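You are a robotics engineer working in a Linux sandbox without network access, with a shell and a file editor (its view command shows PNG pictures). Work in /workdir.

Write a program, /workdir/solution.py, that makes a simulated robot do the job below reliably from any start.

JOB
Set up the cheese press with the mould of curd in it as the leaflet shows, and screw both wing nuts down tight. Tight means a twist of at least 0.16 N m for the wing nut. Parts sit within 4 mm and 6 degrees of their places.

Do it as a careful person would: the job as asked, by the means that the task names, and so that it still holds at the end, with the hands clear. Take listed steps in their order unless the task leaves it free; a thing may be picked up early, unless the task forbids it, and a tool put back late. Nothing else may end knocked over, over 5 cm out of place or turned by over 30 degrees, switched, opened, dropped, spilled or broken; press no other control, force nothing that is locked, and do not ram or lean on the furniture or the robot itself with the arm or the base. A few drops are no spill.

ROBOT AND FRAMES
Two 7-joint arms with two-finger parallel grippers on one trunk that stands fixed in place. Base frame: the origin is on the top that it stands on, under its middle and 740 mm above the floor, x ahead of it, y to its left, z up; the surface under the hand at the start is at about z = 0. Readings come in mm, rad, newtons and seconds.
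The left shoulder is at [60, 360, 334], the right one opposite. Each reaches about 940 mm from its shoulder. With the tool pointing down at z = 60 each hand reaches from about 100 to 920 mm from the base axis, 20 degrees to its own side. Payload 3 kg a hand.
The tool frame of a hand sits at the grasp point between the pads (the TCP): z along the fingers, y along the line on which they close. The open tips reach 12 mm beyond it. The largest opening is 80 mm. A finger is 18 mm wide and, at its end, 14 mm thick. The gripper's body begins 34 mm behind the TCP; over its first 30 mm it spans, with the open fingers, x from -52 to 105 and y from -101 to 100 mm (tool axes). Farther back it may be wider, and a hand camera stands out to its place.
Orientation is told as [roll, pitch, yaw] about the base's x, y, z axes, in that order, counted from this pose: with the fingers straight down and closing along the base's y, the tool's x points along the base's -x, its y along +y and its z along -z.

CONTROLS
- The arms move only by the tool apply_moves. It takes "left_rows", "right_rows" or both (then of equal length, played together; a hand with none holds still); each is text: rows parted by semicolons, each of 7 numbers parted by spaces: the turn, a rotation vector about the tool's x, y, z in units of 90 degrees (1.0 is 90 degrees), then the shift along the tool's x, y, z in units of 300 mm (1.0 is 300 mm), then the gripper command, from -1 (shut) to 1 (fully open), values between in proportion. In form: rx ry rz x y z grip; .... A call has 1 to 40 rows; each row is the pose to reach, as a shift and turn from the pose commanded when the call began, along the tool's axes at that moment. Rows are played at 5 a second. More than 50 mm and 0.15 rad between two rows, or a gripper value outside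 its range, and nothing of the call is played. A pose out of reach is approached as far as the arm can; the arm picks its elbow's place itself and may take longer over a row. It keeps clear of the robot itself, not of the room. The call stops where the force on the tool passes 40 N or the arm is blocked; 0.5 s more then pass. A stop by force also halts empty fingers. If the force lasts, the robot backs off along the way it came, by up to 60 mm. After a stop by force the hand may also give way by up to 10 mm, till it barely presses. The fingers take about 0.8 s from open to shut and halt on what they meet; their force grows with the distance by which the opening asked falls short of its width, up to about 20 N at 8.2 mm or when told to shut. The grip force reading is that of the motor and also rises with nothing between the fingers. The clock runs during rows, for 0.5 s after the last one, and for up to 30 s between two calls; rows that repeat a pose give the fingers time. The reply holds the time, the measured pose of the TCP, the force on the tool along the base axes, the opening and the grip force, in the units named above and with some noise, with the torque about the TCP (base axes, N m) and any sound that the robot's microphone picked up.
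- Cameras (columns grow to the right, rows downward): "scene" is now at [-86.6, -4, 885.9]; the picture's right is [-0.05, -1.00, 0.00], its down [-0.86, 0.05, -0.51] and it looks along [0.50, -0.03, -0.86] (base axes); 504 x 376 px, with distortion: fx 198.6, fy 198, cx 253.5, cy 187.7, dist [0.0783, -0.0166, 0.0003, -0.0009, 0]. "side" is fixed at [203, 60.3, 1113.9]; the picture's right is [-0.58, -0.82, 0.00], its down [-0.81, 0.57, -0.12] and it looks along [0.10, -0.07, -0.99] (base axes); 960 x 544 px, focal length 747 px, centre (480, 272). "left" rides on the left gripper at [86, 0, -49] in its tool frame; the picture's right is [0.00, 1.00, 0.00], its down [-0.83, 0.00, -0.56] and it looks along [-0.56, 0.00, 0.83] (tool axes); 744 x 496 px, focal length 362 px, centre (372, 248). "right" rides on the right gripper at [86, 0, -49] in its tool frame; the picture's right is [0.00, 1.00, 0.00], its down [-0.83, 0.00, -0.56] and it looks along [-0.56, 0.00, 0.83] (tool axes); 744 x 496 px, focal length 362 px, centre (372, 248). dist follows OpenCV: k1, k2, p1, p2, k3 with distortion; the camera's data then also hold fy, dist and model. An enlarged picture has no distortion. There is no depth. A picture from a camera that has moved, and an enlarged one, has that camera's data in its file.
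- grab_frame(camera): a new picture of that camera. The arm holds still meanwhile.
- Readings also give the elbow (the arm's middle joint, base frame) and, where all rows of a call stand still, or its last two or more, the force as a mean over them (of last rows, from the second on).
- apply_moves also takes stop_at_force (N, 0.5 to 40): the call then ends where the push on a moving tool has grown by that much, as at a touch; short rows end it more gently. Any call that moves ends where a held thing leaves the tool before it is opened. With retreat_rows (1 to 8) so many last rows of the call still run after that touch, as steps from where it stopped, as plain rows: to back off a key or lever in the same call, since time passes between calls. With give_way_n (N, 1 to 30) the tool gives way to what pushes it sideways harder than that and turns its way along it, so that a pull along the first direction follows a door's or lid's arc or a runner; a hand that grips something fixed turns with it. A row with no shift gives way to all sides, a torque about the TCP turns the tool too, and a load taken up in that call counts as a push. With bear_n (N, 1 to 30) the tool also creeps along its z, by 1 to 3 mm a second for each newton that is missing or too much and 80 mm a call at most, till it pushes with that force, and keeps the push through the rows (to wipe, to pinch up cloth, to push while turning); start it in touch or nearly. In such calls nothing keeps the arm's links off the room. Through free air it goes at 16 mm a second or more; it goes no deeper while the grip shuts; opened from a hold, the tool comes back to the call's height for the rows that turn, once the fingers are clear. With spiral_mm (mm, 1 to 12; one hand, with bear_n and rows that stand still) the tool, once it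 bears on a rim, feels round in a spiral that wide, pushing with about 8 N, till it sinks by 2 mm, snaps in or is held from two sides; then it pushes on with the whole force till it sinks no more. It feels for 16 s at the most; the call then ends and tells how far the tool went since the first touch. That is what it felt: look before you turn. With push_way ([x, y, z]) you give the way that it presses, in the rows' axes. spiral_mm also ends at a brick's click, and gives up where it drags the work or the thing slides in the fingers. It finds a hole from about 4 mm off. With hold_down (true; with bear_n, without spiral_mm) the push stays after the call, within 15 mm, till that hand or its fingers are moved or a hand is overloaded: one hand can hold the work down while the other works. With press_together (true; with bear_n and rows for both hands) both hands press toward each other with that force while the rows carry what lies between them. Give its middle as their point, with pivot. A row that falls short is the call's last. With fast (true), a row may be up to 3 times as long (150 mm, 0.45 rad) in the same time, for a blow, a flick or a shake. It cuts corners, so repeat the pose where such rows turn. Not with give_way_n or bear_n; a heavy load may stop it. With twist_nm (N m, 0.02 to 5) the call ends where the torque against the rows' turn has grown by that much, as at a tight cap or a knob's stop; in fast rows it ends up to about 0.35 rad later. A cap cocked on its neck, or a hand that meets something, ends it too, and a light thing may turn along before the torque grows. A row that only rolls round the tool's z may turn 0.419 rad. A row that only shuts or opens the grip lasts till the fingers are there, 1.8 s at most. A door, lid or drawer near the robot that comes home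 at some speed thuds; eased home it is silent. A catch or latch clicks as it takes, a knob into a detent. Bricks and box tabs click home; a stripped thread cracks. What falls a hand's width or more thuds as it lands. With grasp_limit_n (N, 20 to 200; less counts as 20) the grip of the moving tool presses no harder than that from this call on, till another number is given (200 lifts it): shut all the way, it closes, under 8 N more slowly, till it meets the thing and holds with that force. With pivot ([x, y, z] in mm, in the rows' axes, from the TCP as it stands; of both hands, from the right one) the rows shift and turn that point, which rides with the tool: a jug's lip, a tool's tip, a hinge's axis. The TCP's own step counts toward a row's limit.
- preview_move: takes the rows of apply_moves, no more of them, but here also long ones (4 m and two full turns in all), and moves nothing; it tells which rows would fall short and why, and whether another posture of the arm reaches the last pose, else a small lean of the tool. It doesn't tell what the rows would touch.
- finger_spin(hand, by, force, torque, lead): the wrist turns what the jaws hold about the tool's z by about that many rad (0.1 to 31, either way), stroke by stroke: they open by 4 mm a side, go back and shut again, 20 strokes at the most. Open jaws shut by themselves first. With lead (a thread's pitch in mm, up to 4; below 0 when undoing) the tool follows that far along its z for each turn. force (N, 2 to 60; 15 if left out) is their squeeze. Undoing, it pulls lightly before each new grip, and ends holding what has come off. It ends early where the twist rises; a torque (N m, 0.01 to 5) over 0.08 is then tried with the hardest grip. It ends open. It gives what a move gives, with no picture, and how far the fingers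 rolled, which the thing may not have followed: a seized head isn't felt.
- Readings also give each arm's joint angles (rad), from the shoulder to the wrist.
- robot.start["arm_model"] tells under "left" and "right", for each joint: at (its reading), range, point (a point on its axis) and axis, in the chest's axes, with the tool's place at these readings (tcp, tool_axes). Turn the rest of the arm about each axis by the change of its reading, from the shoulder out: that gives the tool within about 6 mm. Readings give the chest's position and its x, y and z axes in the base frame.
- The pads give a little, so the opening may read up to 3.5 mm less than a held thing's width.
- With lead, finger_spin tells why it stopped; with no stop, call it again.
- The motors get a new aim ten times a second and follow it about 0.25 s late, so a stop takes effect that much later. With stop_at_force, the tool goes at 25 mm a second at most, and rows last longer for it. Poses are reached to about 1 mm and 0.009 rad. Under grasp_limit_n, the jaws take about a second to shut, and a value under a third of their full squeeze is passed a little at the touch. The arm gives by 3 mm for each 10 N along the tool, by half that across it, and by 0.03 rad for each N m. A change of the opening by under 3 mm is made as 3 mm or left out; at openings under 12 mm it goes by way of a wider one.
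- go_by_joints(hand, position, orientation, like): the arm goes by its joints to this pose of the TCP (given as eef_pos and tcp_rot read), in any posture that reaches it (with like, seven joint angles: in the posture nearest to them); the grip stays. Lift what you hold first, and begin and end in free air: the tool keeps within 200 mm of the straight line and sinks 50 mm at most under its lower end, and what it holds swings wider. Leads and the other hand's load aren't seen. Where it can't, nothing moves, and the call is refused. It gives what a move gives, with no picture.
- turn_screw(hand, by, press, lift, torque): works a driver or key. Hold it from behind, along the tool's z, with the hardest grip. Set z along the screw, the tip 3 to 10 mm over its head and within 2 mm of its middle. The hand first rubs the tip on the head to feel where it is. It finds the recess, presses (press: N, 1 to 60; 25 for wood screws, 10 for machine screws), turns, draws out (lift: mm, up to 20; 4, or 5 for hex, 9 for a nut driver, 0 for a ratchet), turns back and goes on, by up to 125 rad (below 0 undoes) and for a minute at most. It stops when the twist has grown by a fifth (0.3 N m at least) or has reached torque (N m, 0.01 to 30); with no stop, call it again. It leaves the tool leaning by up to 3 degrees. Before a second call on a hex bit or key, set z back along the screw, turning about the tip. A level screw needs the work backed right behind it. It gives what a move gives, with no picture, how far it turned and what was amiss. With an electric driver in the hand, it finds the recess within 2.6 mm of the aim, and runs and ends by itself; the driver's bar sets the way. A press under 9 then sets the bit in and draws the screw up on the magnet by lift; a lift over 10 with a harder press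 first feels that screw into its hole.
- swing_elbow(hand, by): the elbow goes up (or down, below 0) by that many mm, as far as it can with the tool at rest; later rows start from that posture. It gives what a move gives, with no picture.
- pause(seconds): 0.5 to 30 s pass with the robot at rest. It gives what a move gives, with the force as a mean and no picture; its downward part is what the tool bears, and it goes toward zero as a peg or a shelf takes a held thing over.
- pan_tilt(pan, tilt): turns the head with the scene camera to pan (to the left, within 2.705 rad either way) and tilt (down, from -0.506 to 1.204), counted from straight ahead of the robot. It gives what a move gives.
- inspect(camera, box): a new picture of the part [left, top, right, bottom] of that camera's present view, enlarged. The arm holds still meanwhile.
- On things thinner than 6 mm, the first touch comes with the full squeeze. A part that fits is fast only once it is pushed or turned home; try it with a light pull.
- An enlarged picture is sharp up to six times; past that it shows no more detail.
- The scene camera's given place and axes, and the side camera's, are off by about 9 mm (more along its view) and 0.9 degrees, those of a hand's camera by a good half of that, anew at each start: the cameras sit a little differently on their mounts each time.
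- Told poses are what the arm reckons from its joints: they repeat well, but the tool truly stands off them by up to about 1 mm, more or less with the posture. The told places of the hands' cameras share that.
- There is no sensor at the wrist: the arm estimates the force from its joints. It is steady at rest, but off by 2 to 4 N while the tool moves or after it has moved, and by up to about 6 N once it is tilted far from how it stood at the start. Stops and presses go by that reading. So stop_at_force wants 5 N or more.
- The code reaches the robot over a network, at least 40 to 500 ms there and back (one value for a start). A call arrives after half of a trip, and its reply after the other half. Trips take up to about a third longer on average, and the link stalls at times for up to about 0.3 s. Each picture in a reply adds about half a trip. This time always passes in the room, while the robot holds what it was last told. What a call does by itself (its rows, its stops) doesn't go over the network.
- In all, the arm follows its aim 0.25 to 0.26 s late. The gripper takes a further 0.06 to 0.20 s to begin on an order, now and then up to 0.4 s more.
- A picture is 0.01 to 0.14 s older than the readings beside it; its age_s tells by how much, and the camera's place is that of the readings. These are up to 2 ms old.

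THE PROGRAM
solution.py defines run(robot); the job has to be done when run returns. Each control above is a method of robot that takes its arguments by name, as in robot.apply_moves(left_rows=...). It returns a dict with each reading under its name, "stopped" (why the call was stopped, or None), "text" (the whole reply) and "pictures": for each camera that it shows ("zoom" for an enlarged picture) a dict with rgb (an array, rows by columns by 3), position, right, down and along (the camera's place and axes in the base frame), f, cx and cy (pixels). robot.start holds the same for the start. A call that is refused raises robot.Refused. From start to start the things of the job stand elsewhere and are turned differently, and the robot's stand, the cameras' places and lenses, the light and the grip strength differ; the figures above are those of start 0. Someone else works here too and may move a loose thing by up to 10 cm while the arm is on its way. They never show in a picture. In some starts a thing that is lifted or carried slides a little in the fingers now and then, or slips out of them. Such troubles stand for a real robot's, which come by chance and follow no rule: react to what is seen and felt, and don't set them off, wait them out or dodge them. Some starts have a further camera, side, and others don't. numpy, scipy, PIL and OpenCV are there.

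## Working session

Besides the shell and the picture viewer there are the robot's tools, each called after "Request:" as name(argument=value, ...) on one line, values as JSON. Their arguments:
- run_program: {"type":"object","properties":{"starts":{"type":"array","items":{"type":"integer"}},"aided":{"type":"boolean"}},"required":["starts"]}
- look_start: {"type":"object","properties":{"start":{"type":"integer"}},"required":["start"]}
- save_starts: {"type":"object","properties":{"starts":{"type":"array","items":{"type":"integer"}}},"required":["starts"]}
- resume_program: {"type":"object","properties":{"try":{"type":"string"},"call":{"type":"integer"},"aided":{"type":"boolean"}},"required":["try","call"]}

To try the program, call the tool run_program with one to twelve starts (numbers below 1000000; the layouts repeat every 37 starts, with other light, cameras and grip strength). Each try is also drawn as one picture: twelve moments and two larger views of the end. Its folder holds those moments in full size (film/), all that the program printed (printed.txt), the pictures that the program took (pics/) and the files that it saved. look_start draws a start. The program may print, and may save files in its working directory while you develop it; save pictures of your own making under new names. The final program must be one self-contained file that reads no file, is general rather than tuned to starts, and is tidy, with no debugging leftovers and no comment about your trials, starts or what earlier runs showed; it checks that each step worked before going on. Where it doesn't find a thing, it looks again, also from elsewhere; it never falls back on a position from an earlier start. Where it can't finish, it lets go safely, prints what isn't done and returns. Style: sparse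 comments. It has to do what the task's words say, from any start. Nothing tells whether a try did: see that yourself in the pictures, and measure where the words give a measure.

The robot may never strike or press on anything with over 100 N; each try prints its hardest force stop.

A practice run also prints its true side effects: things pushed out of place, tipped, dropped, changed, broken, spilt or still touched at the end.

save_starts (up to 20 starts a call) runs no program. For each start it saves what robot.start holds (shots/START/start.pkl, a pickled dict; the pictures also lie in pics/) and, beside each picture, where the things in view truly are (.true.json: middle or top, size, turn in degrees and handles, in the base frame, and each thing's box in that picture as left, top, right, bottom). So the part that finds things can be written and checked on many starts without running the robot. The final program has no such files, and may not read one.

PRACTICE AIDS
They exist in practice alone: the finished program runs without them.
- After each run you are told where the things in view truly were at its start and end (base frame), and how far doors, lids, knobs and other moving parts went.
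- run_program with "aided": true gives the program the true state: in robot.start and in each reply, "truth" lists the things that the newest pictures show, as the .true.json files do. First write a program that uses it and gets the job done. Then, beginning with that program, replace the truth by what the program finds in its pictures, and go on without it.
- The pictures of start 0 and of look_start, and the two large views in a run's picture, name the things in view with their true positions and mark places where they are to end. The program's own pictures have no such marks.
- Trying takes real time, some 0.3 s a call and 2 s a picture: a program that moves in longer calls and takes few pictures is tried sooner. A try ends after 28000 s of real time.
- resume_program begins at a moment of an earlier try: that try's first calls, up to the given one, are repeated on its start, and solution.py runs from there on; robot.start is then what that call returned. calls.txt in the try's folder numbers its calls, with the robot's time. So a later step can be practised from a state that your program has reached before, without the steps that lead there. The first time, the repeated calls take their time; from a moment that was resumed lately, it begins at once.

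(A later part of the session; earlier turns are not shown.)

```bash
cd /workdir; cat src/c_parts.py src/g_plan.py
```

```text
# ------------------------------------------------------------------- parts

UPRIGHT, ON_SIDE = np.eye(3), turn(EX * PI / 2)


class Grasp:
    """A tool pose on a part, the opening at which the pads meet it, and the opening to come and go with.

    Where room is short the hand comes shifted or rolled, and the closing fingers draw the part into place.
    """

    def __init__(self, T, width, ajar, cost, final, shift=0, roll=0):
        self.T, self.width, self.ajar, self.cost, self.final = T, width, ajar, cost, final
        self.inside = ajar < width
        self.entry, self.wide = T @ pose((0, shift, 0), turn(EX * roll)), min(ajar + 2 * abs(shift), 80)


def askew(holds, shift, roll=0):
    return [Grasp(g.T, g.width, g.ajar, g.cost + 1.5, g.final, side * shift, side * roll)
            for g in holds for side in (1, -1)]


def grasps(at, width, ajar, pitches=(0,), backs=(0,), cost=0.0, frame=np.eye(4), final=True):
    """Grasps that close along y with the pads' middle at a point, pitched (degrees) and drawn back (mm).

    A final grasp is one with which the part may be put into the press.
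    """
    return [Grasp(frame @ pose(at, turn(EY * np.radians(pitch)) @ DOWN) @ pose((0, 0, -3 - back)), width, ajar,
                  cost + min(max(pitch / 50, -pitch / 35), 1.2) + back / 15, final and -52 < pitch < 72)
            for pitch in pitches for back in backs]


def end_grasps(length, ajar, backs):
    """Grasps that close along the axis of a part that lies on its side."""
    frame = pose((0, 0, length / 2)) @ spin(EX, PI / 2)
    return grasps((0, 0, 0), length, ajar, (0, 7.5), backs, 1, frame, False)


class Part(Model):
    """A kind of loose part: its shape and colour, how it may lie, and how it may be held."""

    def __init__(self, name, colour, solids, holds=(), turns=24, flips=False, rests=(UPRIGHT,), raised=0, tilt=0.1,
                 stays_level=False, play=1.6):
        super().__init__(solids)
        self.name, self.colour, self.rests, self.raised, self.tilt = name, colour, rests, raised, tilt
        self.holds, self.stays_level = sorted(holds, key=lambda grasp: grasp.cost), stays_level
        self.round, self.play = turns > 2, play
        self.turns = np.array([spin(EZ, 2 * PI * k / turns) for k in range(turns)])
        self.flip = pose((0, 0, self.height), turn(EX * PI)) if flips else None
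        self.alike = np.vstack([self.turns, self.flip @ self.turns]) if flips else self.turns
        half = (self.high - self.low) / 2
        count = 1 if half[0] < 3 * half[1] else 7
        centres = self.middle + np.outer(np.linspace(-1, 1, count), EX) * (half[0] - half[0] / count)
        self.cover = np.column_stack([centres, np.full(count, cdist(self.corners, centres).min(1).max())])
        points = np.random.default_rng(0).uniform(self.low, self.high, (2000, 3))
        self.body = points[self.distance(points) < 0][:90]
        self.level = self.body[:, 2].mean() + raised

    def apart(self, A, B):
        """How far any point of the part has to go from one pose to another that looks the same."""
        if self.round:
            ends = np.outer((self.middle[2] - self.reach, self.middle[2] + self.reach), EZ)
        else:
            ends = self.corners
        return norm(spread(A @ self.alike, ends) - apply(B, ends)).max(1).min()


ROD_AT, ROD_TOP, ROD_RADIUS, BASE_TOP, MAT_TOP = 95, 245, 5, 30.5, 12
LEANS = (0, 15, -15, 30, -25, 42, 51, 58)
STEEP = (-40, -50, -60, 66, 78, 90)


def bar(half_width, z0, z1, bore):
    return [box(-113, 113, -half_width, half_width, z0, z1, [(x, 0, bore) for x in (-ROD_AT, ROD_AT)])]


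MAT = Part("mat", "mat", [box(-154.5, 154.5, -419.6, 419.6, 1.4, 10.6)], turns=2, tilt=1e-4)
FRAME = Part("frame", "red wood", [box(-120, 120, -75, 75, 1, 28.7), Cylinder(71.5, 28.7, 35.3, 67)]
             + [Cylinder(4.9, 28.7, ROD_TOP - 0.8, at=(x, 0)) for x in (-ROD_AT, ROD_AT)], turns=2, tilt=0.02)
THREAD = Model([Cylinder(4, -0.01, 0), Cylinder(5, -29.6, -2.3)])
DISH = Part("whey dish", "blue", [Cylinder(65.9, 0.8, 23.2, 62.1), Cylinder(62.2, 0.8, 5.7)],
            [g for y in (-64, 64) for g in grasps((0, y, 18.5), 4, 20, LEANS, (0, 4))], stays_level=True)
DRAIN = Part("drain plate", "white", [Cylinder(60.5, 0.5, 7.7), Cylinder(54.5, 7.7, 21.5, 50.9)],
             grasps((0, 0, 19), 73.6, 58) + grasps((0, 0, 20), 73.6, 58, LEANS[1:6], (3,), 0.5), stays_level=True)
MOULD = Part("mould", "curd or white", [Cylinder(50.1, 0.4, 84.6, 46.7), Cylinder(46.8, 0.4, 63)],
             grasps((0, 0, 77), 65.8, 48) + grasps((0, 0, 78), 65.8, 48, LEANS[1:6], (1,), 0.5), stays_level=True)
FOLLOWER = Part("follower", "green", [Cylinder(46, 0.6, 9.7), Cylinder(24.4, 9.7, 27.4, 20.8)],
                grasps((0, 0, 21), 48.4, 61, LEANS + (62,), (0, 4, 8)))
PUSHER = Part("pusher", "pale wood", [Cylinder(20, 0.9, 54.1)],
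              grasps((0, 0, 42), 39.8, 56, LEANS + STEEP, (0, 7)) + end_grasps(55, 70, (0,)),
              flips=True, rests=(UPRIGHT, ON_SIDE))
def bar_holds(z, width, backs):
    """Grasps toward one end of a bar, so that the camera sees the hole there; and some in its middle."""
    spots = [(-14, 28, 0), (-10, 40, 0.2), (-19, 16, 0.4), (-26, 4, 0.8), (-30, -10, 1), (-34, 28, 0.6), (-42, 14, 1.2),
             (-48, 0, 1.8), (-52, 28, 1.8)]
    holds = [g for x, pitch, cost in spots for g in grasps((x, 0, z), width, width + 14, (pitch,), backs, cost)]
    holds += grasps((0, 0, z), width, width + 14, LEANS[:4], backs, final=False)
    return holds + askew(holds, 13)


def nut_holds():
    """By the wings' tips, by one wing, or by the two faces of the hub."""
    tips = grasps((0, 0, 17), 49.5, 64, range(-170, 181, 10), (2, 6, 9), frame=spin(EZ, PI / 2), final=False)
    wing = [g for x in (-17, 17) for g in grasps((x, 0, 19), 4.3, 20, LEANS, (4,), 0.7, final=False)]
    faces = [g for side in (PI / 2, -PI / 2) for g in grasps(
        (0, 0, 0), 12, 26, range(-40, 41, 10), (3, 8, 13.5), 1, pose((0, 0, 6)) @ spin(EX, side), False)]
    return (grasps((0, 0, 17), 49.5, 64, frame=spin(EZ, PI / 2)) + tips + wing + faces
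            + askew(tips[2::3], 7, 0.17) + askew(faces, 12))


WOODEN_BAR = Part("wooden bar", "pale wood", bar(20, 0.3, 17.7, 5.7), bar_holds(13, 40, (0,)),
                  turns=2, flips=True, raised=7, tilt=0.05)
METAL_BAR = Part("metal bar", "steel", bar(14.1, 0.4, 7.6, 5.9), bar_holds(4, 28, (2, 8)),
                 turns=2, flips=True, raised=7, tilt=0.05)
WASHER = Part("washer", "black", [Cylinder(11.9, 0.5, 6.5, 5.5)], grasps((0, 0, 3.5), 24, 38, LEANS, (3, 7.5)),
              flips=True, raised=6, tilt=0.05, play=1.0)
SPRING = Part("spring", "red", [Coil(8, 1.5, 32, 6)],
              grasps((0, 0, 25), 19, 34, LEANS + STEEP, (0, 6)) + end_grasps(32, 46, (2, 5, 8)),
              flips=True, rests=(UPRIGHT, ON_SIDE))
WING = [(9, 2.7), (13.5, 2.7), (24.8, 11.8), (24.8, 21.6), (18.6, 23.8), (9, 12)]
NUT = Part("wing nut", "brass", [Cylinder(9.5, 0.5, 11.5, 5.3)]
           + [Prism(WING, -2.15, 2.15, frame=spin(EZ, angle) @ spin(EX, PI / 2)) for angle in (0, PI)],
           nut_holds(),
           turns=2, rests=(UPRIGHT, turn(EX * PI), turn(EX * 2.4), *[turn(EY * a) @ ON_SIDE for a in (0, 0.37, -0.37)]))

# The leaflet's order: each part, its place along the frame, and how far above its foot the next one sits.
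STEPS = [(DISH, 0, 5.5), (DRAIN, 0, 8), (MOULD, 0, 55), (FOLLOWER, 0, 10), (PUSHER, 0, 55), (WOODEN_BAR, 0, 18),
         (WASHER, ROD_AT, 7), (WASHER, -ROD_AT, 7), (SPRING, ROD_AT, 32), (SPRING, -ROD_AT, 32), (METAL_BAR, 0, 8),
         (WASHER, ROD_AT, 7), (WASHER, -ROD_AT, 7), (NUT, ROD_AT, 0), (NUT, -ROD_AT, 0)]


# ---------------------------------------------------------------- planning

class Seat:
    """Where a part goes, in the frame's axes, and what guides it there."""

    def __init__(self, index, stacked):
        self.part, self.x, _ = STEPS[index]
        below = [k for k in range(index) if STEPS[k][1] in (0, self.x) or not self.x]
        self.z = stacked[below[-1]].T[2, 3] + STEPS[below[-1]][2] if below else BASE_TOP
        self.rods = [self.x] if self.x else [] if self.part.round else [-ROD_AT, ROD_AT]
        if self.rods:
            self.marks = [Thing(THREAD, pose((x, 0, ROD_TOP))) for x in self.rods]
            self.guide = Thing(Model(self.marks))
            self.entry = ROD_TOP - self.z
        else:
            self.guide = stacked[-1] if stacked else Thing(Model(FRAME.solids[1:2]))
            self.marks = [self.guide]
            self.entry = self.guide.high[2] + 0.6 - self.z
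        self.T = pose((self.x, 0, self.z) if self.rods else (*self.guide.middle[:2], self.z))


class Way:
    """A grasp with a straight approach to it, and the posture in which that begins."""

    def __init__(self, cost=np.inf, arm=None, grasp=None, leg=None, q=None):
        self.cost, self.arm, self.grasp, self.leg, self.q = cost, arm, grasp, leg, q

    @property
    def bottom(self):
        return self.leg[np.argmin(self.leg[:, 2, 3].round(3))]


def hops(stops, count):
    return [a + (b - a) * k / count for a, b in zip(stops, stops[1:]) for k in range(count)]


def near_pose(G):
    """A pose just over a grasp, from which the way to it keeps to the plane between the pads."""
    return moved(G, 35 * unit(EZ - G[:3, 1] * G[2, 1]))


def pick_leg(G, rise):
    """The way down to a grasp, from a pose that lies so far off the near one."""
    near = near_pose(G)
    return hops([moved(near, rise), near], 3) + hops([near, G], 2) + [G]


def pick_legs(G):
    """Ways to a grasp: partly along the tool, straight down, and in from either side."""
    rises = [45 * unit(EZ - G[:3, 2]), 50 * EZ] + [20 * EZ + y * G[:3, 1] for y in (-50, 50)]
    return [pick_leg(G, rise) for rise in rises]


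def sights(top, mark, mount):
    """Two poses to either side of a tool pose, from which the camera has a mark well in view."""
    camera, across = top @ mount, top[:3, 1]
    ahead, sight = np.cross(across, EZ), mark - camera[:3, 3]
    slopes = np.tan(np.clip(np.arctan2(camera[:3, 2] @ ahead, -camera[2, 2]) + np.array([-0.3, 0.2]), -1, 1))
    shift = sight @ ahead - np.clip(sight @ ahead, *-sight[2] * slopes)
    return [moved(top, ahead * shift + across * y) for y in (46, -46)]


def place_leg(G, height, marks, mount):
    """Two poses to look at each mark from, the pose over the seat, and the way down; three poses make each hop."""
    top = moved(G, EZ * height)
    stops = [T for k, mark in enumerate(marks) for T in sights(top, mark, mount)[::1 - 2 * k]]
    return hops(stops + [top], 3) + hops([top, G], 7) + [G]


def squared_up(thing):
    """The part's pose; a round one is turned about its axis until its y lies level."""
    z = thing.T[:3, 2]
    if not thing.model.round or abs(z[2]) > 0.999:
        return thing.T
    return pose(thing.T[:3, 3], axes(z, np.cross(z, EZ)))


def grasp_poses(thing, T):
    """The tool poses, pointing more or less down, that stand to a thing as T does; and their costs."""
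    G = squared_up(thing) @ thing.model.alike @ T
    G = G[(G[:, 2, 2] < -0.3) & (abs(G[:, 2, 1]) < 0.45)]
    return G, 1.5 * (1 + G[:, 2, 2]) + 2 * abs(G[:, 2, 1]) + 0.4 * np.maximum(-G[:, 2, 0], 0)


class Planner:
    def __init__(self, room):
        self.room, self.tried = room, []

    def choose(self, arm, grasp, opening, poses, costs, legs_to, near, without):
        """The best way to one of some tool poses on which the hand keeps clear of the near things."""
        if not len(poses):
            return Way()
        spare = hand_clearance(near, np.array(poses), opening)
        for other, G in self.tried:
            spare[(other is arm) & (abs(np.array(poses) - G)[:, :3] < (0.2, 0.2, 0.2, 10)).all((1, 2))] = 0
        options = [(leg, costs[k] + 0.3 * min(rank, 2), spare[k])
                   for k in np.flatnonzero(spare > 0) for rank, leg in enumerate(legs_to(poses[k]))]
        if not options:
            return Way()
        legs, costs, spare = (np.array(column) for column in zip(*options))
        spare = np.minimum(spare, hand_clearance(near, legs[:, :-1], opening).min(1))
        legs, costs = legs[spare > 0], (costs + 0.4 * np.maximum(1 - spare / 6, 0))[spare > 0]
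        cost, index, q = arm.best_leg(legs, costs, self.room.obstacles(arm, without, parked=True))
        return Way() if q is None else Way(cost, arm, grasp, legs[index], q)

    def pick(self, arm, grasp, thing, without):
        room = self.room
        inside = (abs(apply(room.frame.back, thing.middle)[:2]) < FRAME.high[:2]).all()
        rise = EZ * max(room.frame.high[2] - thing.low[2], 55)
        legs_to = (lambda G: [pick_leg(G, rise)]) if inside else pick_legs
        return self.choose(arm, grasp, grasp.wide, *grasp_poses(thing, grasp.entry), legs_to,
                           room.fixtures(without) + [thing], without)

    def place(self, arm, grasp, seat, without=None):
        part, frame = seat.part, self.room.frame.T
        drops = (0, 8, 16, 24, 32) if part is WASHER else (seat.entry,) if part is NUT else (0,)
        options = list(itertools.product(drops, DISH.turns if part is NUT else part.turns))
        poses = [frame @ moved(seat.T, EZ * drop) @ S @ grasp.T for drop, S in options]
        marks = [apply(frame, mark.middle) for mark in seat.marks]

        def legs_to(G):
            leg = place_leg(G, frame[2, 3] + ROD_TOP + 28 - (G @ inv(grasp.T))[2, 3], marks, arm.camera.mount)
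            return [leg + [G @ spin(EZ, angle) for angle in np.linspace(0, PI + 0.2, 9)[1:] if part is NUT]]

        return self.choose(arm, grasp, grasp.ajar, poses, [drop / 20 * (part is WASHER) for drop, _ in options],
                           legs_to, self.room.fixtures(without), without)

    def put_down(self, arm, grasp, stopovers, without=None):
        """The best way to one of some resting poses; a wing nut may be let go leaning."""
        poses, costs = [], []
        for thing, cost in stopovers:
            part = thing.model
            for lean in (0, 0.2, -0.2, 0.4, -0.4) if part is NUT and thing.T[2, 2] > 0.9 else (0,):
                R = turn(thing.T[:3, :3] @ grasp.T[:3, 1] * lean) @ thing.T[:3, :3]
                leaning = Thing(part, set_down(part, R, thing.middle[None], self.room.mat)[0])
                for G, own in zip(*grasp_poses(leaning, grasp.T)):
                    if abs(G[2, 1]) < 0.08:
                        poses.append(G)
                        costs.append(cost + own + 3 * abs(lean))
        return self.choose(arm, grasp, grasp.ajar, poses, costs, lambda G: pick_legs(G)[:1],
                           self.room.fixtures(without), without)

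    def stopovers(self, part, rests, near):
        """Resting poses on free, flat ground, and their costs."""
        room, radius = self.room, min(part.reach, 65)
        things = room.things() + room.stand + room.furniture[1:2] + room.furniture[3:]
        spots = np.mgrid[270:531:20, -600:601:20, 0:1].reshape(3, -1).T.astype(float)
        rim = ground(room.mat, spots[:, None] + heading(np.arange(8) * PI / 4) * (radius + 25))
        spots[:, 2] = rim.max(1) + 3
        reach = np.min([abs(norm((spots - arm.chain.shoulder)[:, :2]) - 430) for arm in room.arms], 0)
        spare = clearance(things, spots[:, None], radius, 120)
        cost = (120 - spare + 0.4 * reach + 0.05 * norm(spots - near) + 3 * (MAT_TOP - rim.min(1))) / 100
        cost[(spare < 15) | (np.ptp(rim, axis=1) > 0)] = np.inf
        found = []
        for _ in range(6):
            best = np.argmin(cost)
            for rest in rests if np.isfinite(cost[best]) else []:
                for yaw in range(1 if rest is UPRIGHT and part.round else 6 if rest is UPRIGHT or part.flip is not None else 12):
                    thing = Thing(part, set_down(part, turn(EZ * yaw * PI / 6) @ rest, spots[best][None], room.mat)[0])
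                    if (clearance(things, apply(thing.T, part.cover[:, :3])[None], part.cover[:, 3]) > 0
                            and np.ptp(ground(room.mat, thing.corners())) == 0):
                        found.append((thing, cost[best]))
            cost[norm(spots - spots[best]) < 130] = np.inf
        return found

    def transfer(self, things, destination, without, enough=0):
        """The cheapest way to take one of the things with a grasp that also suits its destination."""
        best = (np.inf, None, None)
        for grasp, thing in itertools.product(things[0].model.holds, things):
            for arm in sorted(self.room.arms, key=lambda arm: norm(arm.chain.shoulder - thing.middle)):
                if enough < best[0] > grasp.cost + 1.5 and destination.may_suit(arm, grasp):
                    there = self.pick(arm, grasp, thing, without or thing)
                    if grasp.cost + there.cost + 0.5 < best[0]:
                        cost = grasp.cost + there.cost + destination.cost(arm, grasp)
                        best = min(best, (cost, thing, there), key=lambda option: option[0])
        return best

    def destinations(self, things, seat):
        """The seat; then stopovers from which it can be reached; then those from which these can."""
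        part, without = seat.part, things[0] if len(things) == 1 else None
        found = [Destination(lambda arm, grasp: self.place(arm, grasp, seat, without))]
        yield found[0]
        for rests in [[UPRIGHT]] + [[ON_SIDE]] * (len(part.rests) > 1):
            good = []
            for thing, cost in self.stopovers(part, rests, things[0].middle):
                for goal in found if len(good) < 14 else []:
                    onward = self.transfer([thing], goal, without, enough=20)[0]
                    if np.isfinite(onward):
                        good.append((thing, cost + onward / 3))
                        break
            found.append(Destination(lambda arm, grasp, good=good: self.put_down(arm, grasp, good, without), good))
            yield found[-1]

    def next_move(self, things, seat):
        """Which part to take and how; and the stopovers for it, unless it can go straight into the press."""
        for destination in self.destinations(things, seat):
            _, thing, way = self.transfer(things, destination, None)
            if thing:
                return thing, way, destination.stopovers
        raise Setback(f"no arm can take the {seat.part.name} where it lies")


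class Destination:
    """The seat or a set of stopovers, with the cost of getting there for each arm and grasp."""

    def __init__(self, way, stopovers=None):
        self.way, self.stopovers, self.known = way, stopovers, {}

    def may_suit(self, arm, grasp):
        return (grasp.final or self.stopovers is not None) and self.known.get((arm, grasp), 0) < np.inf

    def cost(self, arm, grasp):
        if (arm, grasp) not in self.known:
            self.known[arm, grasp] = self.way(arm, grasp).cost
        return self.known[arm, grasp]
```

```bash
cd /workdir; cat src/b_shapes.py; sed -n 1,95p src/a_kin.py
```

```text
# ------------------------------------------------------------------ shapes

class Solid:
    """A convex outline drawn out from z0 to z1, with round holes (x, y, radius) through it."""

    def __init__(self, z0, z1, holes=(), frame=None):
        self.z0, self.z1, self.holes, self.frame = z0, z1, holes, frame
        self.back = None if frame is None else inv(frame)

    def local(self, points):
        return points if self.frame is None else apply(self.back, points)

    def distance(self, points):
        P = self.local(points)
        a = self.flat_distance(P[..., :2])
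        for x, y, r in self.holes:
            a = np.maximum(a, r - np.hypot(P[..., 0] - x, P[..., 1] - y))
        b = np.maximum(self.z0 - P[..., 2], P[..., 2] - self.z1)
        return np.minimum(np.maximum(a, b), 0) + np.hypot(np.maximum(a, 0), np.maximum(b, 0))

    def pierced(self, points, eye):
        """How far each line of sight from a point to the eye runs inside the solid."""
        P = self.local(points)
        D = self.local(eye) - P
        length = norm(D)
        D = D / length[:, None] + 1e-9
        a, b = (self.z0 - P[:, 2]) / D[:, 2], (self.z1 - P[:, 2]) / D[:, 2]
        near, far = self.flat_span(P[:, :2], D[:, :2])
        near = np.maximum(np.maximum(near, np.minimum(a, b)), 0)
        far = np.minimum(np.minimum(far, np.maximum(a, b)), length)
        inside = np.maximum(far - near, 0)
        for x, y, r in self.holes:
            a, b = circle_span(P[:, :2] - (x, y), D[:, :2], r)
            inside -= np.maximum(np.minimum(far, b) - np.maximum(near, a), 0)
        return inside

    def edges(self, eye, spacing):
        """Points and tangents of all edges and outlines, as seen from the eye."""
        found = self.own_edges(self.local(eye), spacing)
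        for x, y, r in self.holes:
            found += [circle_edge(x, y, z, r, spacing) for z in (self.z0, self.z1)]
        P, D = (np.concatenate(a) for a in zip(*found))
        return (P, D) if self.frame is None else (apply(self.frame, P), D @ self.frame[:3, :3].T)

    def corners(self):
        P = np.array([(x, y, z) for x, y in self.outline for z in (self.z0, self.z1)])
        return P if self.frame is None else apply(self.frame, P)


def circle_span(P, D, radius):
    a, b = (D ** 2).sum(1), (P * D).sum(1)
    root = np.sqrt(np.maximum(b * b - a * ((P ** 2).sum(1) - radius ** 2), 0))
    return (-b - root) / a, (-b + root) / a


def circle_edge(x, y, z, radius, spacing):
    angle = np.linspace(0, 2 * PI, max(int(2 * PI * radius / spacing), 14), endpoint=False)
    return heading(angle) * radius + (x, y, z), heading(angle + PI / 2)


def line_edge(a, b, spacing):
    a, b = np.asarray(a, float), np.asarray(b, float)
    n = max(int(norm(b - a) / spacing), 1)
    return a + np.outer((np.arange(n) + 0.5) / n, b - a), np.tile(unit(b - a), (n, 1))


class Cylinder(Solid):
    def __init__(self, radius, z0, z1, bore=0, at=(0, 0)):
        super().__init__(z0, z1, [(*at, bore)] if bore else [])
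        self.radius, self.at = radius, np.array(at, float)
        self.outline = heading(np.arange(16) * PI / 8)[:, :2] * radius + at

    def flat_distance(self, P):
        return norm(P - self.at) - self.radius

    def flat_span(self, P, D):
        return circle_span(P - self.at, D, self.radius - 0.02)

    def own_edges(self, eye, spacing):
        found = [circle_edge(*self.at, z, self.radius, spacing) for z in (self.z0, self.z1)]
        v = eye[:2] - self.at
        if norm(v) > self.radius and self.z1 - self.z0 > 2:
            for side in (1, -1):
                p = self.at + self.radius * heading(
                    np.arctan2(v[1], v[0]) + side * np.arccos(self.radius / norm(v)))[:2]
                found.append(line_edge((*p, self.z0), (*p, self.z1), spacing))
        return found


class Prism(Solid):
    def __init__(self, outline, z0, z1, holes=(), frame=None):
        super().__init__(z0, z1, holes, frame)
        self.outline = np.array(outline, float)
        side = unit(np.roll(self.outline, -1, 0) - self.outline)
        self.normals = np.column_stack([side[:, 1], -side[:, 0]])
        self.offsets = (self.normals * self.outline).sum(1)

    def flat_distance(self, P):
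        return (P @ self.normals.T - self.offsets).max(-1)

    def flat_span(self, P, D):
        rate = D @ self.normals.T
        t = (self.offsets - 0.01 - P @ self.normals.T) / rate
        return np.where(rate < 0, t, -np.inf).max(1), np.where(rate > 0, t, np.inf).min(1)

    def own_edges(self, eye, spacing):
        found = []
        for a, b in zip(self.outline, np.roll(self.outline, -1, 0)):
            found += [line_edge((*a, z), (*b, z), spacing) for z in (self.z0, self.z1)]
            found.append(line_edge((*a, self.z0), (*a, self.z1), spacing))
        return found


class Coil(Cylinder):
    """A coil spring: a tube to the touch, a wound wire to the eye."""

    def __init__(self, radius, wire, height, turns):
        super().__init__(radius + wire, 0, height, radius - wire)
        t = np.linspace(0, 1, 36 * int(turns))
        self.wire = wire
        self.line = heading(2 * PI * turns * t) * radius + np.outer(wire + (height - 2 * wire) * t, EZ)
        self.core = Balls(self.line, np.full(len(t), 0.85 * wire))

    def pierced(self, points, eye):
        return self.core.hides(points, eye) * 1.0

    def edges(self, eye, spacing):
        skip = max(int(spacing / norm(self.line[1] - self.line[0])), 1)
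        P, D = self.line[::skip], unit(np.gradient(self.line, axis=0))[::skip]
        side = unit(np.cross(D, P - eye)) * self.wire
        return np.vstack([P + side, P - side]), np.vstack([D, D])


def box(x0, x1, y0, y1, z0, z1, holes=()):
    return Prism([(x0, y0), (x1, y0), (x1, y1), (x0, y1)], z0, z1, holes)


class Model:
    """A rigid body made of solids."""

    def __init__(self, solids):
        self.solids = solids
        self.corners = np.concatenate([s.corners() for s in solids])
        self.low, self.high = self.corners.min(0), self.corners.max(0)
        self.middle = (self.low + self.high) / 2
        self.reach = norm(self.corners - self.middle).max()
        self.height = self.low[2] + self.high[2]

    def distance(self, points):
        return np.min([s.distance(points) for s in self.solids], 0)

    def hides(self, points, eye):
        return sum(s.pierced(points, eye) for s in self.solids) > 0.25

    def edges(self, eye, spacing):
        P, D = (np.concatenate(a) for a in zip(*[s.edges(eye, spacing) for s in self.solids]))
        seen = ~self.hides(P, eye)
        return P[seen], D[seen]


class Thing:
    """A model at a pose. It can serve as a solid of a larger model."""

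    def __init__(self, model, T=np.eye(4)):
        self.model, self.T, self.back = model, T, inv(T)
        self.middle = apply(T, model.middle)
        self.low, self.high = self.corners().min(0), self.corners().max(0)

    def corners(self):
        return apply(self.T, self.model.corners)

    def distance(self, points):
        return self.model.distance(apply(self.back, points))

    def pierced(self, points, eye):
        sight, off = points.mean(0) - eye, self.middle - eye
        nearest = unit(sight) * np.clip(off @ unit(sight), 0, norm(sight))
        if norm(off - nearest) > self.model.reach + norm(points - points.mean(0)).max():
            return np.zeros(len(points))
        return self.model.hides(apply(self.back, points), apply(self.back, eye)) * 1.0

    def hides(self, points, eye):
        return self.pierced(points, eye) > 0

    def edges(self, eye, spacing):
        P, D = self.model.edges(apply(self.back, eye), spacing)
        return apply(self.T, P), D @ self.T[:3, :3].T

    def carried(self, T):
        return Thing(self.model, T @ self.T)


class Balls:
    """A body made of spheres."""

    def __init__(self, centres, radii):
        self.centres, self.radii = centres, radii
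        self.low, self.high = (centres - radii[:, None]).min(0), (centres + radii[:, None]).max(0)

    def distance(self, points):
        return (cdist(points, self.centres) - self.radii).min(1)

    def hides(self, points, eye):
        way, off = unit(eye - points), self.centres - eye
        ahead = -way @ off.T
        return ((ahead > 0) & (ahead < norm(points - eye)[:, None])
                & ((off ** 2).sum(1) - ahead ** 2 < self.radii ** 2)).any(1)


def clearance(obstacles, centres, radii, enough=40):
    """The least gap between any obstacle and each set of spheres."""
    points = centres.reshape(-1, 3)
    radii = np.broadcast_to(radii, centres.shape[:-1]).ravel()
    gaps = np.full(len(points), float(enough))
    low, high = (points - (radii + enough)[:, None]).T, (points + (radii + enough)[:, None]).T
    for thing in obstacles:
        near = np.arange(len(points))
        for k in (2, 1, 0):
            near = near[(low[k, near] < thing.high[k]) & (high[k, near] > thing.low[k])]
        if len(near):
            gaps[near] = np.minimum(gaps[near], thing.distance(points[near]) - radii[near])
    return gaps.reshape(centres.shape[:-1]).min(-1)
"""Sets up the cheese press as the leaflet shows and tightens both wing nuts.

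Lengths are in mm, poses are 4x4 matrices in the base frame.
"""
import itertools

import cv2
import numpy as np
from scipy import ndimage
from scipy.optimize import least_squares
from scipy.sparse.csgraph import dijkstra
from scipy.spatial.distance import cdist
from scipy.spatial.transform import Rotation

PI = np.pi
EX, EY, EZ = np.eye(3)
DOWN = np.diag([-1.0, 1.0, -1.0])


class Failed(Exception):
    pass


# ---------------------------------------------------------------- geometry

def unit(v):
    v = np.asarray(v, float)
    return v / np.maximum(np.linalg.norm(v, axis=-1, keepdims=True), 1e-12)


def norm(v):
    return np.linalg.norm(v, axis=-1)


def turn(vector):
    return Rotation.from_rotvec(np.asarray(vector, float)).as_matrix()


def rotvec(R):
    return Rotation.from_matrix(R).as_rotvec()


def pose(p=(0, 0, 0), R=np.eye(3)):
    T = np.eye(4)
    T[:3, :3], T[:3, 3] = R, p
    return T


def spin(axis, angle):
    return pose(R=turn(np.asarray(axis) * angle))


def inv(T):
    return pose(-T[:3, :3].T @ T[:3, 3], T[:3, :3].T)


def moved(T, by):
    return pose(T[:3, 3] + by, T[:3, :3])


def apply(T, points):
    return np.asarray(points, float) @ T[:3, :3].T + T[:3, 3]


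def spread(poses, points):
    """Points carried by each of a stack of poses."""
    return points @ poses[..., :3, :3].swapaxes(-1, -2) + poses[..., None, :3, 3]


def axes(z, y):
    z = unit(z)
    x = unit(np.cross(y, z))
    return np.column_stack([x, np.cross(z, x), z])


def heading(angle):
    angle = np.asarray(angle, float)
    return np.stack([np.cos(angle), np.sin(angle), 0 * angle], -1)


def wrap(angle, period=2 * PI):
    return (angle + period / 2) % period - period / 2


def between(A, B, t):
    w = rotvec(A[:3, :3].T @ B[:3, :3])
    return pose(A[:3, 3] + t * (B[:3, 3] - A[:3, 3]), A[:3, :3] @ turn(w * t))


def gap(A, B):
    return norm(A[:3, 3] - B[:3, 3]), norm(rotvec(A[:3, :3].T @ B[:3, :3]))


# -------------------------------------------------------------- kinematics
```

```bash
cd /workdir; cat src/d_vision.py
```

```text
# ---------------------------------------------------------------- pictures

# Hue (degrees), saturation and lightness beside the mat's, then the spread across the hue, along it and in lightness.
COLOURS = {"mat": (162, 0.13, 0, 0.035, 0.05, 0.3), "table": (-51, 0.5, 0.2, 0.035, 0.11, 0.4),
           "red wood": (-41, 0.53, 0.1, 0.04, 0.13, 0.35), "pale wood": (-57, 0.33, 0.5, 0.03, 0.06, 0.35),
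           "brass": (-73, 0.68, -0.15, 0.09, 0.25, 0.55), "curd": (-80, 0.27, 0.5, 0.035, 0.06, 0.3),
           "blue": (143, 0.44, 0, 0.05, 0.14, 0.4), "green": (-144, 0.5, 0.1, 0.06, 0.13, 0.4),
           "red": (-6, 1.15, -0.8, 0.17, 0.4, 0.7), "white": (0, 0, 0.8, 0.035, 0.035, 0.3),
           "steel": (100, 0.02, 0.35, 0.035, 0.035, 0.3), "black": (120, 0.03, -0.65, 0.04, 0.04, 0.3)}
GREY = np.array([0.12, -0.04, 0])
TONE_LOW, TONE_STEP, TONE_BINS = np.array([-0.9, -1.6, -2.2]), np.array([0.02, 0.02, 0.15]), (140, 115, 25)


def tones(rgb):
    red, green, blue = np.moveaxis(np.log(rgb + np.float32(4)), -1, 0)
    return np.stack([red - green, blue - green, green], -1)


def colour_tables():
    """For each colour, the chance that a pixel of a given tone shows it."""
    tone = np.indices(TONE_BINS).reshape(3, -1).T * TONE_STEP + TONE_LOW - GREY
    density = {}
    for name, (hue, saturation, lightness, across, along, light) in COLOURS.items():
        miss = (tone @ turn(EZ * np.radians(hue)) - (saturation, 0, lightness)) / (along, across, light)
        density[name] = (1 + (miss ** 2).sum(1) / 8) ** -5.5 / (along * across * light)
    total = sum(density.values()) + 1
    return {name: (value / total).astype(np.float32) for name, value in density.items()}


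COLOUR_TABLES = colour_tables()


class Camera:
    """Where a camera sits on its hand, and in what tone it shows the mat."""

    def __init__(self, mount):
        self.told = self.mount = mount
        self.tint = np.array([-0.13, 0.06, 4.37])

    def balance(self, views, mat):
        points, seen = apply(mat.T, np.mgrid[-140:141:10, -400:401:10, MAT_TOP:MAT_TOP + 1].reshape(3, -1).T), []
        for view in views:
            uv = view.project(points)[0]
            if view.camera is self:
                seen += list(tones(sample(view.smooth(0.7), uv[None])[0, view.shows(uv)]))
        for tolerance in (0.15, 0.08, 0.05):
            alike = [tone for tone in seen if norm((tone - self.tint) * (1, 1, 0.15)) < tolerance]
            self.tint = np.median(alike + [self.tint], 0)


class View:
    """A picture from a hand's camera, and whatever of the hand was in its way."""

    def __init__(self, picture, tool, camera, blockers=()):
        self.picture, self.tool, self.camera, self.blockers = picture, tool, camera, list(blockers)
        self.rgb, self.f = picture["rgb"], picture["f"]
        self.centre = np.array([picture["cx"], picture["cy"]]) - 0.5
        self.size = np.array(self.rgb.shape[1::-1])
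        self.cache = {}

    @property
    def T(self):
        return self.tool @ self.camera.mount

    @property
    def eye(self):
        return self.T[:3, 3]

    def project(self, points):
        P = (points - self.eye) @ self.T[:3, :3]
        depth = np.maximum(P[..., 2], 1e-3)
        return P[..., :2] * self.f / depth[..., None] + self.centre, depth

    def shows(self, uv, border=2):
        return ((uv >= border) & (uv <= self.size - 1 - border)).all(-1)

    def rays(self, uv):
        uv = (np.asarray(uv, float) - self.centre) / self.f
        return unit(np.concatenate([uv, np.ones_like(uv[..., :1])], -1)) @ self.T[:3, :3].T

    def at_height(self, uv, z):
        d = self.rays(uv)
        return self.eye + d * ((z - self.eye[2]) / np.minimum(d[..., 2], -1e-3))[..., None]

    def hidden(self, points, others=()):
        out = np.zeros(len(points), bool)
        for thing in [*self.blockers, *others] if len(points) else []:
            out |= thing.hides(points, self.eye)
        return out

    def smooth(self, blur):
        level = int(max(round(2 * np.log2(blur / 0.7)), 0))
        if level not in self.cache:
            self.cache[level] = cv2.GaussianBlur(self.rgb.astype(np.float32), (0, 0), 0.7 * 2 ** (level / 2))
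        return self.cache[level]

    def from_hand(self):
        """The same picture in the axes of the tool, for a look at what it holds."""
        return View(self.picture, np.eye(4), self.camera, [Thing(self.blockers[0].model)])

    def likeness(self, colour):
        """Two layers: how well each pixel matches the colour, and whether it counts."""
        key = (colour, *self.camera.tint)
        if key not in self.cache:
            bins = np.rint((tones(self.smooth(0.7)) - self.camera.tint - TONE_LOW) / TONE_STEP).astype(int)
            table = sum(COLOUR_TABLES[name] for name in colour.split(" or "))
            match = table[np.ravel_multi_index(np.moveaxis(bins, -1, 0), TONE_BINS, "clip")]
            clear = np.full(match.shape, 255, np.uint8)
            for thing in self.blockers:
                for solid in thing.model.solids:
                    uv = np.clip(self.project(apply(thing.T, solid.corners()))[0], -2e4, 2e4)
                    cv2.fillConvexPoly(clear, cv2.convexHull(uv.astype(np.int32)), 0)
            self.cache[key] = np.dstack([(match * clear).astype(np.uint8), clear])
        return self.cache[key]


def sample(image, uv, border=cv2.BORDER_REPLICATE):
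    flat = np.clip(uv.reshape(len(uv), -1, 2), -1e4, 1e4).astype(np.float32)
    return cv2.remap(image, flat, None, cv2.INTER_LINEAR, borderMode=border).reshape(uv.shape[:-1] + image.shape[2:])


def share(colour, points, views):
    """How far the pictures agree that each point has the colour."""
    total = sum(sample(view.likeness(colour), view.project(points)[0], cv2.BORDER_CONSTANT) / np.float32(255)
                for view in views)
    return total[..., 0] / np.maximum(total[..., 1], 0.5)


# ------------------------------------------------------------ edge fitting

TAPS = 14


def edge_peaks(view, uv, normal, step):
    """For each tap along each normal: the place (in taps) and weight of the nearest edge."""
    taps = np.arange(-TAPS - 2, TAPS + 3)
    tangent = normal[:, ::-1] * (1, -1)
    side = np.array([-1.5, 0, 1.5])[:, None, None] * tangent[:, None, None]
    grid = uv[:, None, None] + step * (side + taps[:, None] * normal[:, None, None])
    strip = sample(view.smooth(0.8 * step), grid)
    across = norm((strip[:, :, 2:] - strip[:, :, :-2]).mean(1))
    along = norm(strip[:, 2] - strip[:, 0])[:, 2:-2] * 2 / 3
    a, b, c = across[:, :-2], across[:, 1:-1], across[:, 2:]
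    faint = 0.06 * (strip[:, 1, 2:-2].mean(-1) + 16)
    weight = (b * b / (b * b + 2 * along ** 2 + 1e-9)) ** 2 * b * b / (b * b + faint ** 2)
    peak = (b > a) & (b >= c) & (weight > 0.12)
    place = taps[2:-2] + 0.5 * (c - a) / np.maximum(2 * b - a - c, 1e-9)
    index = np.arange(2 * TAPS + 1)
    before = np.maximum.accumulate(np.where(peak, index, -99), 1)
    after = np.minimum.accumulate(np.where(peak, index, 199)[:, ::-1], 1)[:, ::-1]
    nearest = np.clip(np.where(index - before <= after - index, before, after), 0, 2 * TAPS)
    return (np.take_along_axis(np.where(peak, place, 99), nearest, 1),
            np.take_along_axis(weight * peak, nearest, 1))


def edge_points(model, T, view, others, spacing):
    """Visible edge points: pixels, normals, and how they move with a shift and turn of the part."""
    P, D = model.edges(apply(inv(T), view.eye), spacing)
    P, D = apply(T, P), D @ T[:3, :3].T
    uv, depth = view.project(P)
    keep = view.shows(uv, 4) & (depth > 20) & (norm(np.cross(D, unit(P - view.eye))) > 0.2)
    keep[keep] = ~view.hidden(P[keep], others)
    P, D, uv, depth = P[keep], D[keep], uv[keep], depth[keep]
    tangent = unit(view.project(P + 0.05 * D)[0] - uv)
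    normal = tangent[:, ::-1] * (1, -1)
    slope = np.column_stack([normal * view.f, -((uv - view.centre) * normal).sum(1)]) / depth[:, None]
    slope = slope @ view.T[:3, :3].T
    return uv, normal, np.hstack([slope, np.cross(P - apply(T, model.middle), slope)])


class Fit(Thing):
    """A thing as found: the share of its edges that the pictures show, and how firmly they fix its pose."""

    def __init__(self, model, T, support=0.0, count=0, firmness=np.zeros((6, 6))):
        super().__init__(model, T)
        self.support, self.count, self.firmness = support, count, firmness


def nudge(model, T, delta):
    middle, R = apply(T, model.middle), turn(delta[3:])
    return pose(middle + delta[:3] - R @ middle, R) @ T


def fit(model, guess, views, shift, tilt, others=(), finest=0.15, starts=24, points=1.0):
    """Moves a model from its guessed pose until its edges lie on those in the pictures.

    shift (mm) and tilt (rad) tell how far off the guess may be, per axis or for all three.
    """
    sigma = np.concatenate([np.broadcast_to(shift, 3), np.broadcast_to(tilt, 3)]).astype(float)
    lever = np.repeat([1, 0.7 * model.reach], 3)
    spacing = (0.35 * model.reach ** 0.62 + 0.3) / points
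    rng = np.random.default_rng(1)
    T, scope, last = guess, (sigma * lever).max(), False
    for _ in range(8):
        rows = []
        for view in views:
            uv, normal, J = edge_points(model, T, view, others, spacing)
            if len(uv) >= 8:
                scale = np.median(norm(J[:, :3]))
                step = max(max(scope * 2.4 / TAPS, finest) * scale, 0.7)
                rows.append((J * sigma / step, *edge_peaks(view, uv, normal, step),
                             np.full(len(uv), step / scale)))
        if not rows:
            return Fit(model, T)
        J, place, weight, grain = (np.concatenate(a) for a in zip(*rows))
        done = offset(model, guess, T) / sigma
        x = rng.normal(size=(1 if last else starts, 6)) * np.minimum(scope / (sigma * lever), 1) * 0.8
        x[0] = 0
        trust = min(40 * len(rows) / len(J), 1)
        line = np.arange(len(J))
        for width in (1.6, 1.2, 1, 1) if last else (4, 3, 2.2, 1.6, 1.2, 1, 1):
            d = x @ J.T
            tap = np.clip(np.rint(d).astype(int) + TAPS, 0, 2 * TAPS)
            miss = place[line, tap] - d
            hit = weight[line, tap] * np.exp(-0.5 * (miss / width) ** 2)
            H = (J.T * (hit * trust)[:, None]) @ J + np.eye(6)
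            x = x + np.linalg.solve(H, ((hit * trust * miss) @ J - x - done)[..., None])[..., 0]
        best = np.argmax(hit.sum(1) * trust - 0.25 * ((x + done) ** 2).sum(1))
        T = nudge(model, T, x[best] * sigma)
        if last:
            break
        last = scope * 2.4 / TAPS <= grain.min() * 1.01 and grain.min() <= max(finest, 0.7 / scale) * 1.01
        scope = max(scope * 0.3, 0.01)
    return Fit(model, T, hit[best].mean(), len(J), (H[best] - np.eye(6)) / np.outer(sigma, sigma))


def offset(model, T, new):
    return np.concatenate([apply(new, model.middle) - apply(T, model.middle), rotvec(new[:3, :3] @ T[:3, :3].T)])


def calibrate(cameras, views, things, doubt):
    """Corrects the cameras' mounts so that all pictures agree on the things, and tells where those then are.

    The first thing lies flat on the table.
    """
    size = 6 * (len(cameras) + len(things))
    seen = []
    for view, (k, thing) in itertools.product(views, enumerate(things)):
        found = fit(thing.model, thing.T, [view], doubt, doubt / 400, things[:k] + things[k + 1:], finest=0.4)
        if found.support > 0.35 and found.count > 30:
            R, A, m = view.T[:3, :3], np.zeros((6, size)), 6 * cameras.index(view.camera)
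            A[:3, m:m + 3] = A[3:, m + 3:m + 6] = -R
            A[:3, m + 3:m + 6] = np.cross(thing.middle - view.eye, R, axis=0)
            A[:, 6 * (len(cameras) + k):][:, :6] = np.eye(6)
            slack = np.diag([0.4] * 3 + [0.002] * 3) ** 2
            firmness = np.linalg.solve(np.eye(6) + found.firmness @ slack, found.firmness)
            seen.append((A, firmness, offset(thing.model, thing.T, found.T)))
    prior = np.array([6, 6, 6, 0.015, 0.015, 0.015] * len(cameras)
                     + [30, 30, 0.1, 1e-4, 1e-4, 0.1] + [30, 30, 30, 0.2, 0.2, 0.2] * (len(things) - 1)) ** -2.0
    x = np.zeros(size)
    for tolerance in (1e4, 300, 30, 8, 8, 8):
        H, g = np.diag(prior), np.zeros(size)
        for A, firmness, d in seen:
            weight = 1 / (1 + (d - A @ x) @ firmness @ (d - A @ x) / tolerance)
            H, g = H + weight * A.T @ firmness @ A, g + weight * A.T @ firmness @ d
        x = np.linalg.solve(H, g)
    x = x.reshape(-1, 6)
    for camera, d in zip(cameras, x):
        camera.mount = camera.mount @ pose(d[:3], turn(d[3:]))
    return [Thing(thing.model, nudge(thing.model, thing.T, d)) for thing, d in zip(things, x[len(cameras):])]


# ----------------------------------------------------------------- finding

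TABLE_TOP = np.array([[70, -680], [720, 680]])


def ground(mat, points):
    """The height of the table or the mat under some points."""
    if mat is None:
        return np.zeros(points.shape[:-1])
    return MAT_TOP * (abs(apply(mat.back, points)[..., :2]) < MAT.high[:2]).all(-1)


def set_down(part, R, places, mat):
    """Poses at which the part, turned by R, rests with its middle over the places."""
    T = np.tile(np.eye(4), (len(places), 1, 1))
    T[:, :3, :3] = R
    T[:, :2, 3] = places[:, :2] - (T[:, :3, :3] @ part.middle)[:, :2]
    corners = spread(T, part.corners)
    T[:, 2, 3] = (ground(mat, corners) - corners[..., 2]).max(1) + part.low[2]
    return T


def attitudes(part):
    """The ways in which a part may lie, close enough together to search by."""
    count = int(2 * PI * part.reach / (3 + part.reach / 30)) // 2 * 2
    found = []
    for rest in part.rests:
        upright = rest[2, 2] > 0.99
        steps = 1 if upright and part.round else count // 2 if upright or part.round else count
        found += [turn(EZ * 2 * PI * k / count) @ rest for k in range(steps)]
    return np.array(found)


def likely_places(part, views, mat, bounds, obstacles, count):
    """Where the colours, seen from above, best match the part's footprint: pairs of place and attitude."""
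    cell = np.clip(part.reach / 14, 2, 8)
    border = part.reach + 2 * cell
    grid = np.stack(np.meshgrid(*[np.arange(a - border, b + border, cell) for a, b in bounds.T], [0],
                                indexing="ij"), -1)[:, :, 0]
    grid[..., 2] = ground(mat, grid) + part.level
    match = share(part.colour, grid, views).astype(np.float32)
    half, turned = int(border / cell), attitudes(part)
    scores = []
    for R in turned:
        inside = np.zeros((2 * half + 1,) * 2, np.uint8)
        for solid in part.solids:
            outline = ((solid.corners() - part.middle) @ R.T)[:, 1::-1] / cell + half
            cv2.fillConvexPoly(inside, cv2.convexHull(np.rint(outline * 16).astype(np.int32)), 1, shift=4)
        around = cv2.dilate(inside, np.ones((7, 7), np.uint8)) - cv2.dilate(inside, np.ones((3, 3), np.uint8))
        scores.append(cv2.filter2D(match, -1, inside / inside.sum() - 0.8 * around / around.sum()))
    score, best, found = np.max(scores, 0), np.argmax(scores, 0), []
    score[((grid[..., :2] < bounds[0]) | (grid[..., :2] > bounds[1])).any(-1)] = 0
    while len(found) < count and score.max() > max([0.04] + [0.3 * f[0] for f in found]):
        peak = np.unravel_index(np.argmax(score), score.shape)
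        if clearance(obstacles, grid[peak][None], 0) > 4:
            found.append((score[peak], grid[peak], turned[best[peak]]))
        score[norm(grid[..., :2] - grid[peak][:2]) < min(part.reach, 60)] = 0
    return [f[1:] for f in found]


def resting_poses(part, R, place, mat):
    """The level pose at a place and, over the mat's edge, the lowest leaning one."""
    level = moved(set_down(part, R, place[None], mat)[0], EZ * part.raised)
    if part.tilt < 0.1:
        return [level]
    leans = [mat.T[:3, axis] * angle for axis in (0, 1) for angle in np.linspace(-0.3, 0.3, 21)]
    leaning = set_down(part, turn(leans) @ R, np.tile(place, (len(leans), 1)), mat)
    lowest = leaning[np.argmin(spread(leaning, part.middle[None])[:, 0, 2] - 12 * norm(np.array(leans)))]
    return [level, lowest] if lowest[2, 2] < 0.999 else [level]


def likely_poses(part, place, views, mat):
    """Poses near a place at which the part's body falls on its colour in all pictures."""
    rng, turned = np.random.default_rng(2), attitudes(part)
    T = set_down(part, turned, np.tile(place, (len(turned), 1)), mat)
    for scatter, keep in ((4, 24), (3, 16), (2, 12), (1.2, 12), (0.7, 12)):
        step = rng.normal(size=(len(T), 60, 6)) * scatter * np.repeat([1, 0.8 / part.reach], 3)
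        step[:, 0] = 0
        R = turn(step[..., 3:].reshape(-1, 3)).reshape(len(T), -1, 3, 3) @ T[:, None, :3, :3]
        tried = np.tile(T[:, None], (1, 60, 1, 1))
        tried[..., :3, :3] = R
        tried[..., :3, 3] = spread(T, part.middle[None]) + step[..., :3] - R @ part.middle
        score = share(part.colour, spread(tried, part.body), views).mean(-1)
        order = np.argsort(-score.max(1))[:keep]
        T = tried[order, score.argmax(1)[order]]
    found = []
    for candidate in T:
        if all(part.apart(candidate, other) > 6 for other in found):
            found.append(candidate)
    return found[:3]


def trust(thing, views):
    """How well a fit's edges and colour agree with the pictures."""
    return thing.support * np.sqrt(share(thing.model.colour, apply(thing.T, thing.model.body)[None], views).mean())


def find(part, views, mat, count=1, bounds=TABLE_TOP, others=(), avoid=(), doubt=0):
    """Up to so many parts of a kind that lie loose within the bounds, the surest first."""
    found = []
    for place, R in likely_places(part, views, mat, bounds, [*others, *avoid], count + 2):
        if len(part.rests) > 1:
            guesses = likely_poses(part, place, views, mat)
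        else:
            guesses = resting_poses(part, R, place, mat)
        shift = 2 + part.reach / 25 + doubt
        tilt = np.minimum((0.1, 0.1, 0.1), (part.tilt, part.tilt, shift / part.reach))
        fits = [fit(part, T, views, shift, tilt, others, finest=0.3 + doubt / 4) for T in guesses]
        best = max(fits, key=lambda thing: trust(thing, views))
        found.append(fit(part, best.T, views, shift / 2, tilt / 2, others, finest=0.3 + doubt / 4))
    kept = []
    for thing in sorted(found, key=lambda thing: -trust(thing, views)):
        if trust(thing, views) > 0.15 and all(norm(thing.middle - k.middle) > 15 for k in kept):
            kept.append(thing)
    return kept[:count]
```

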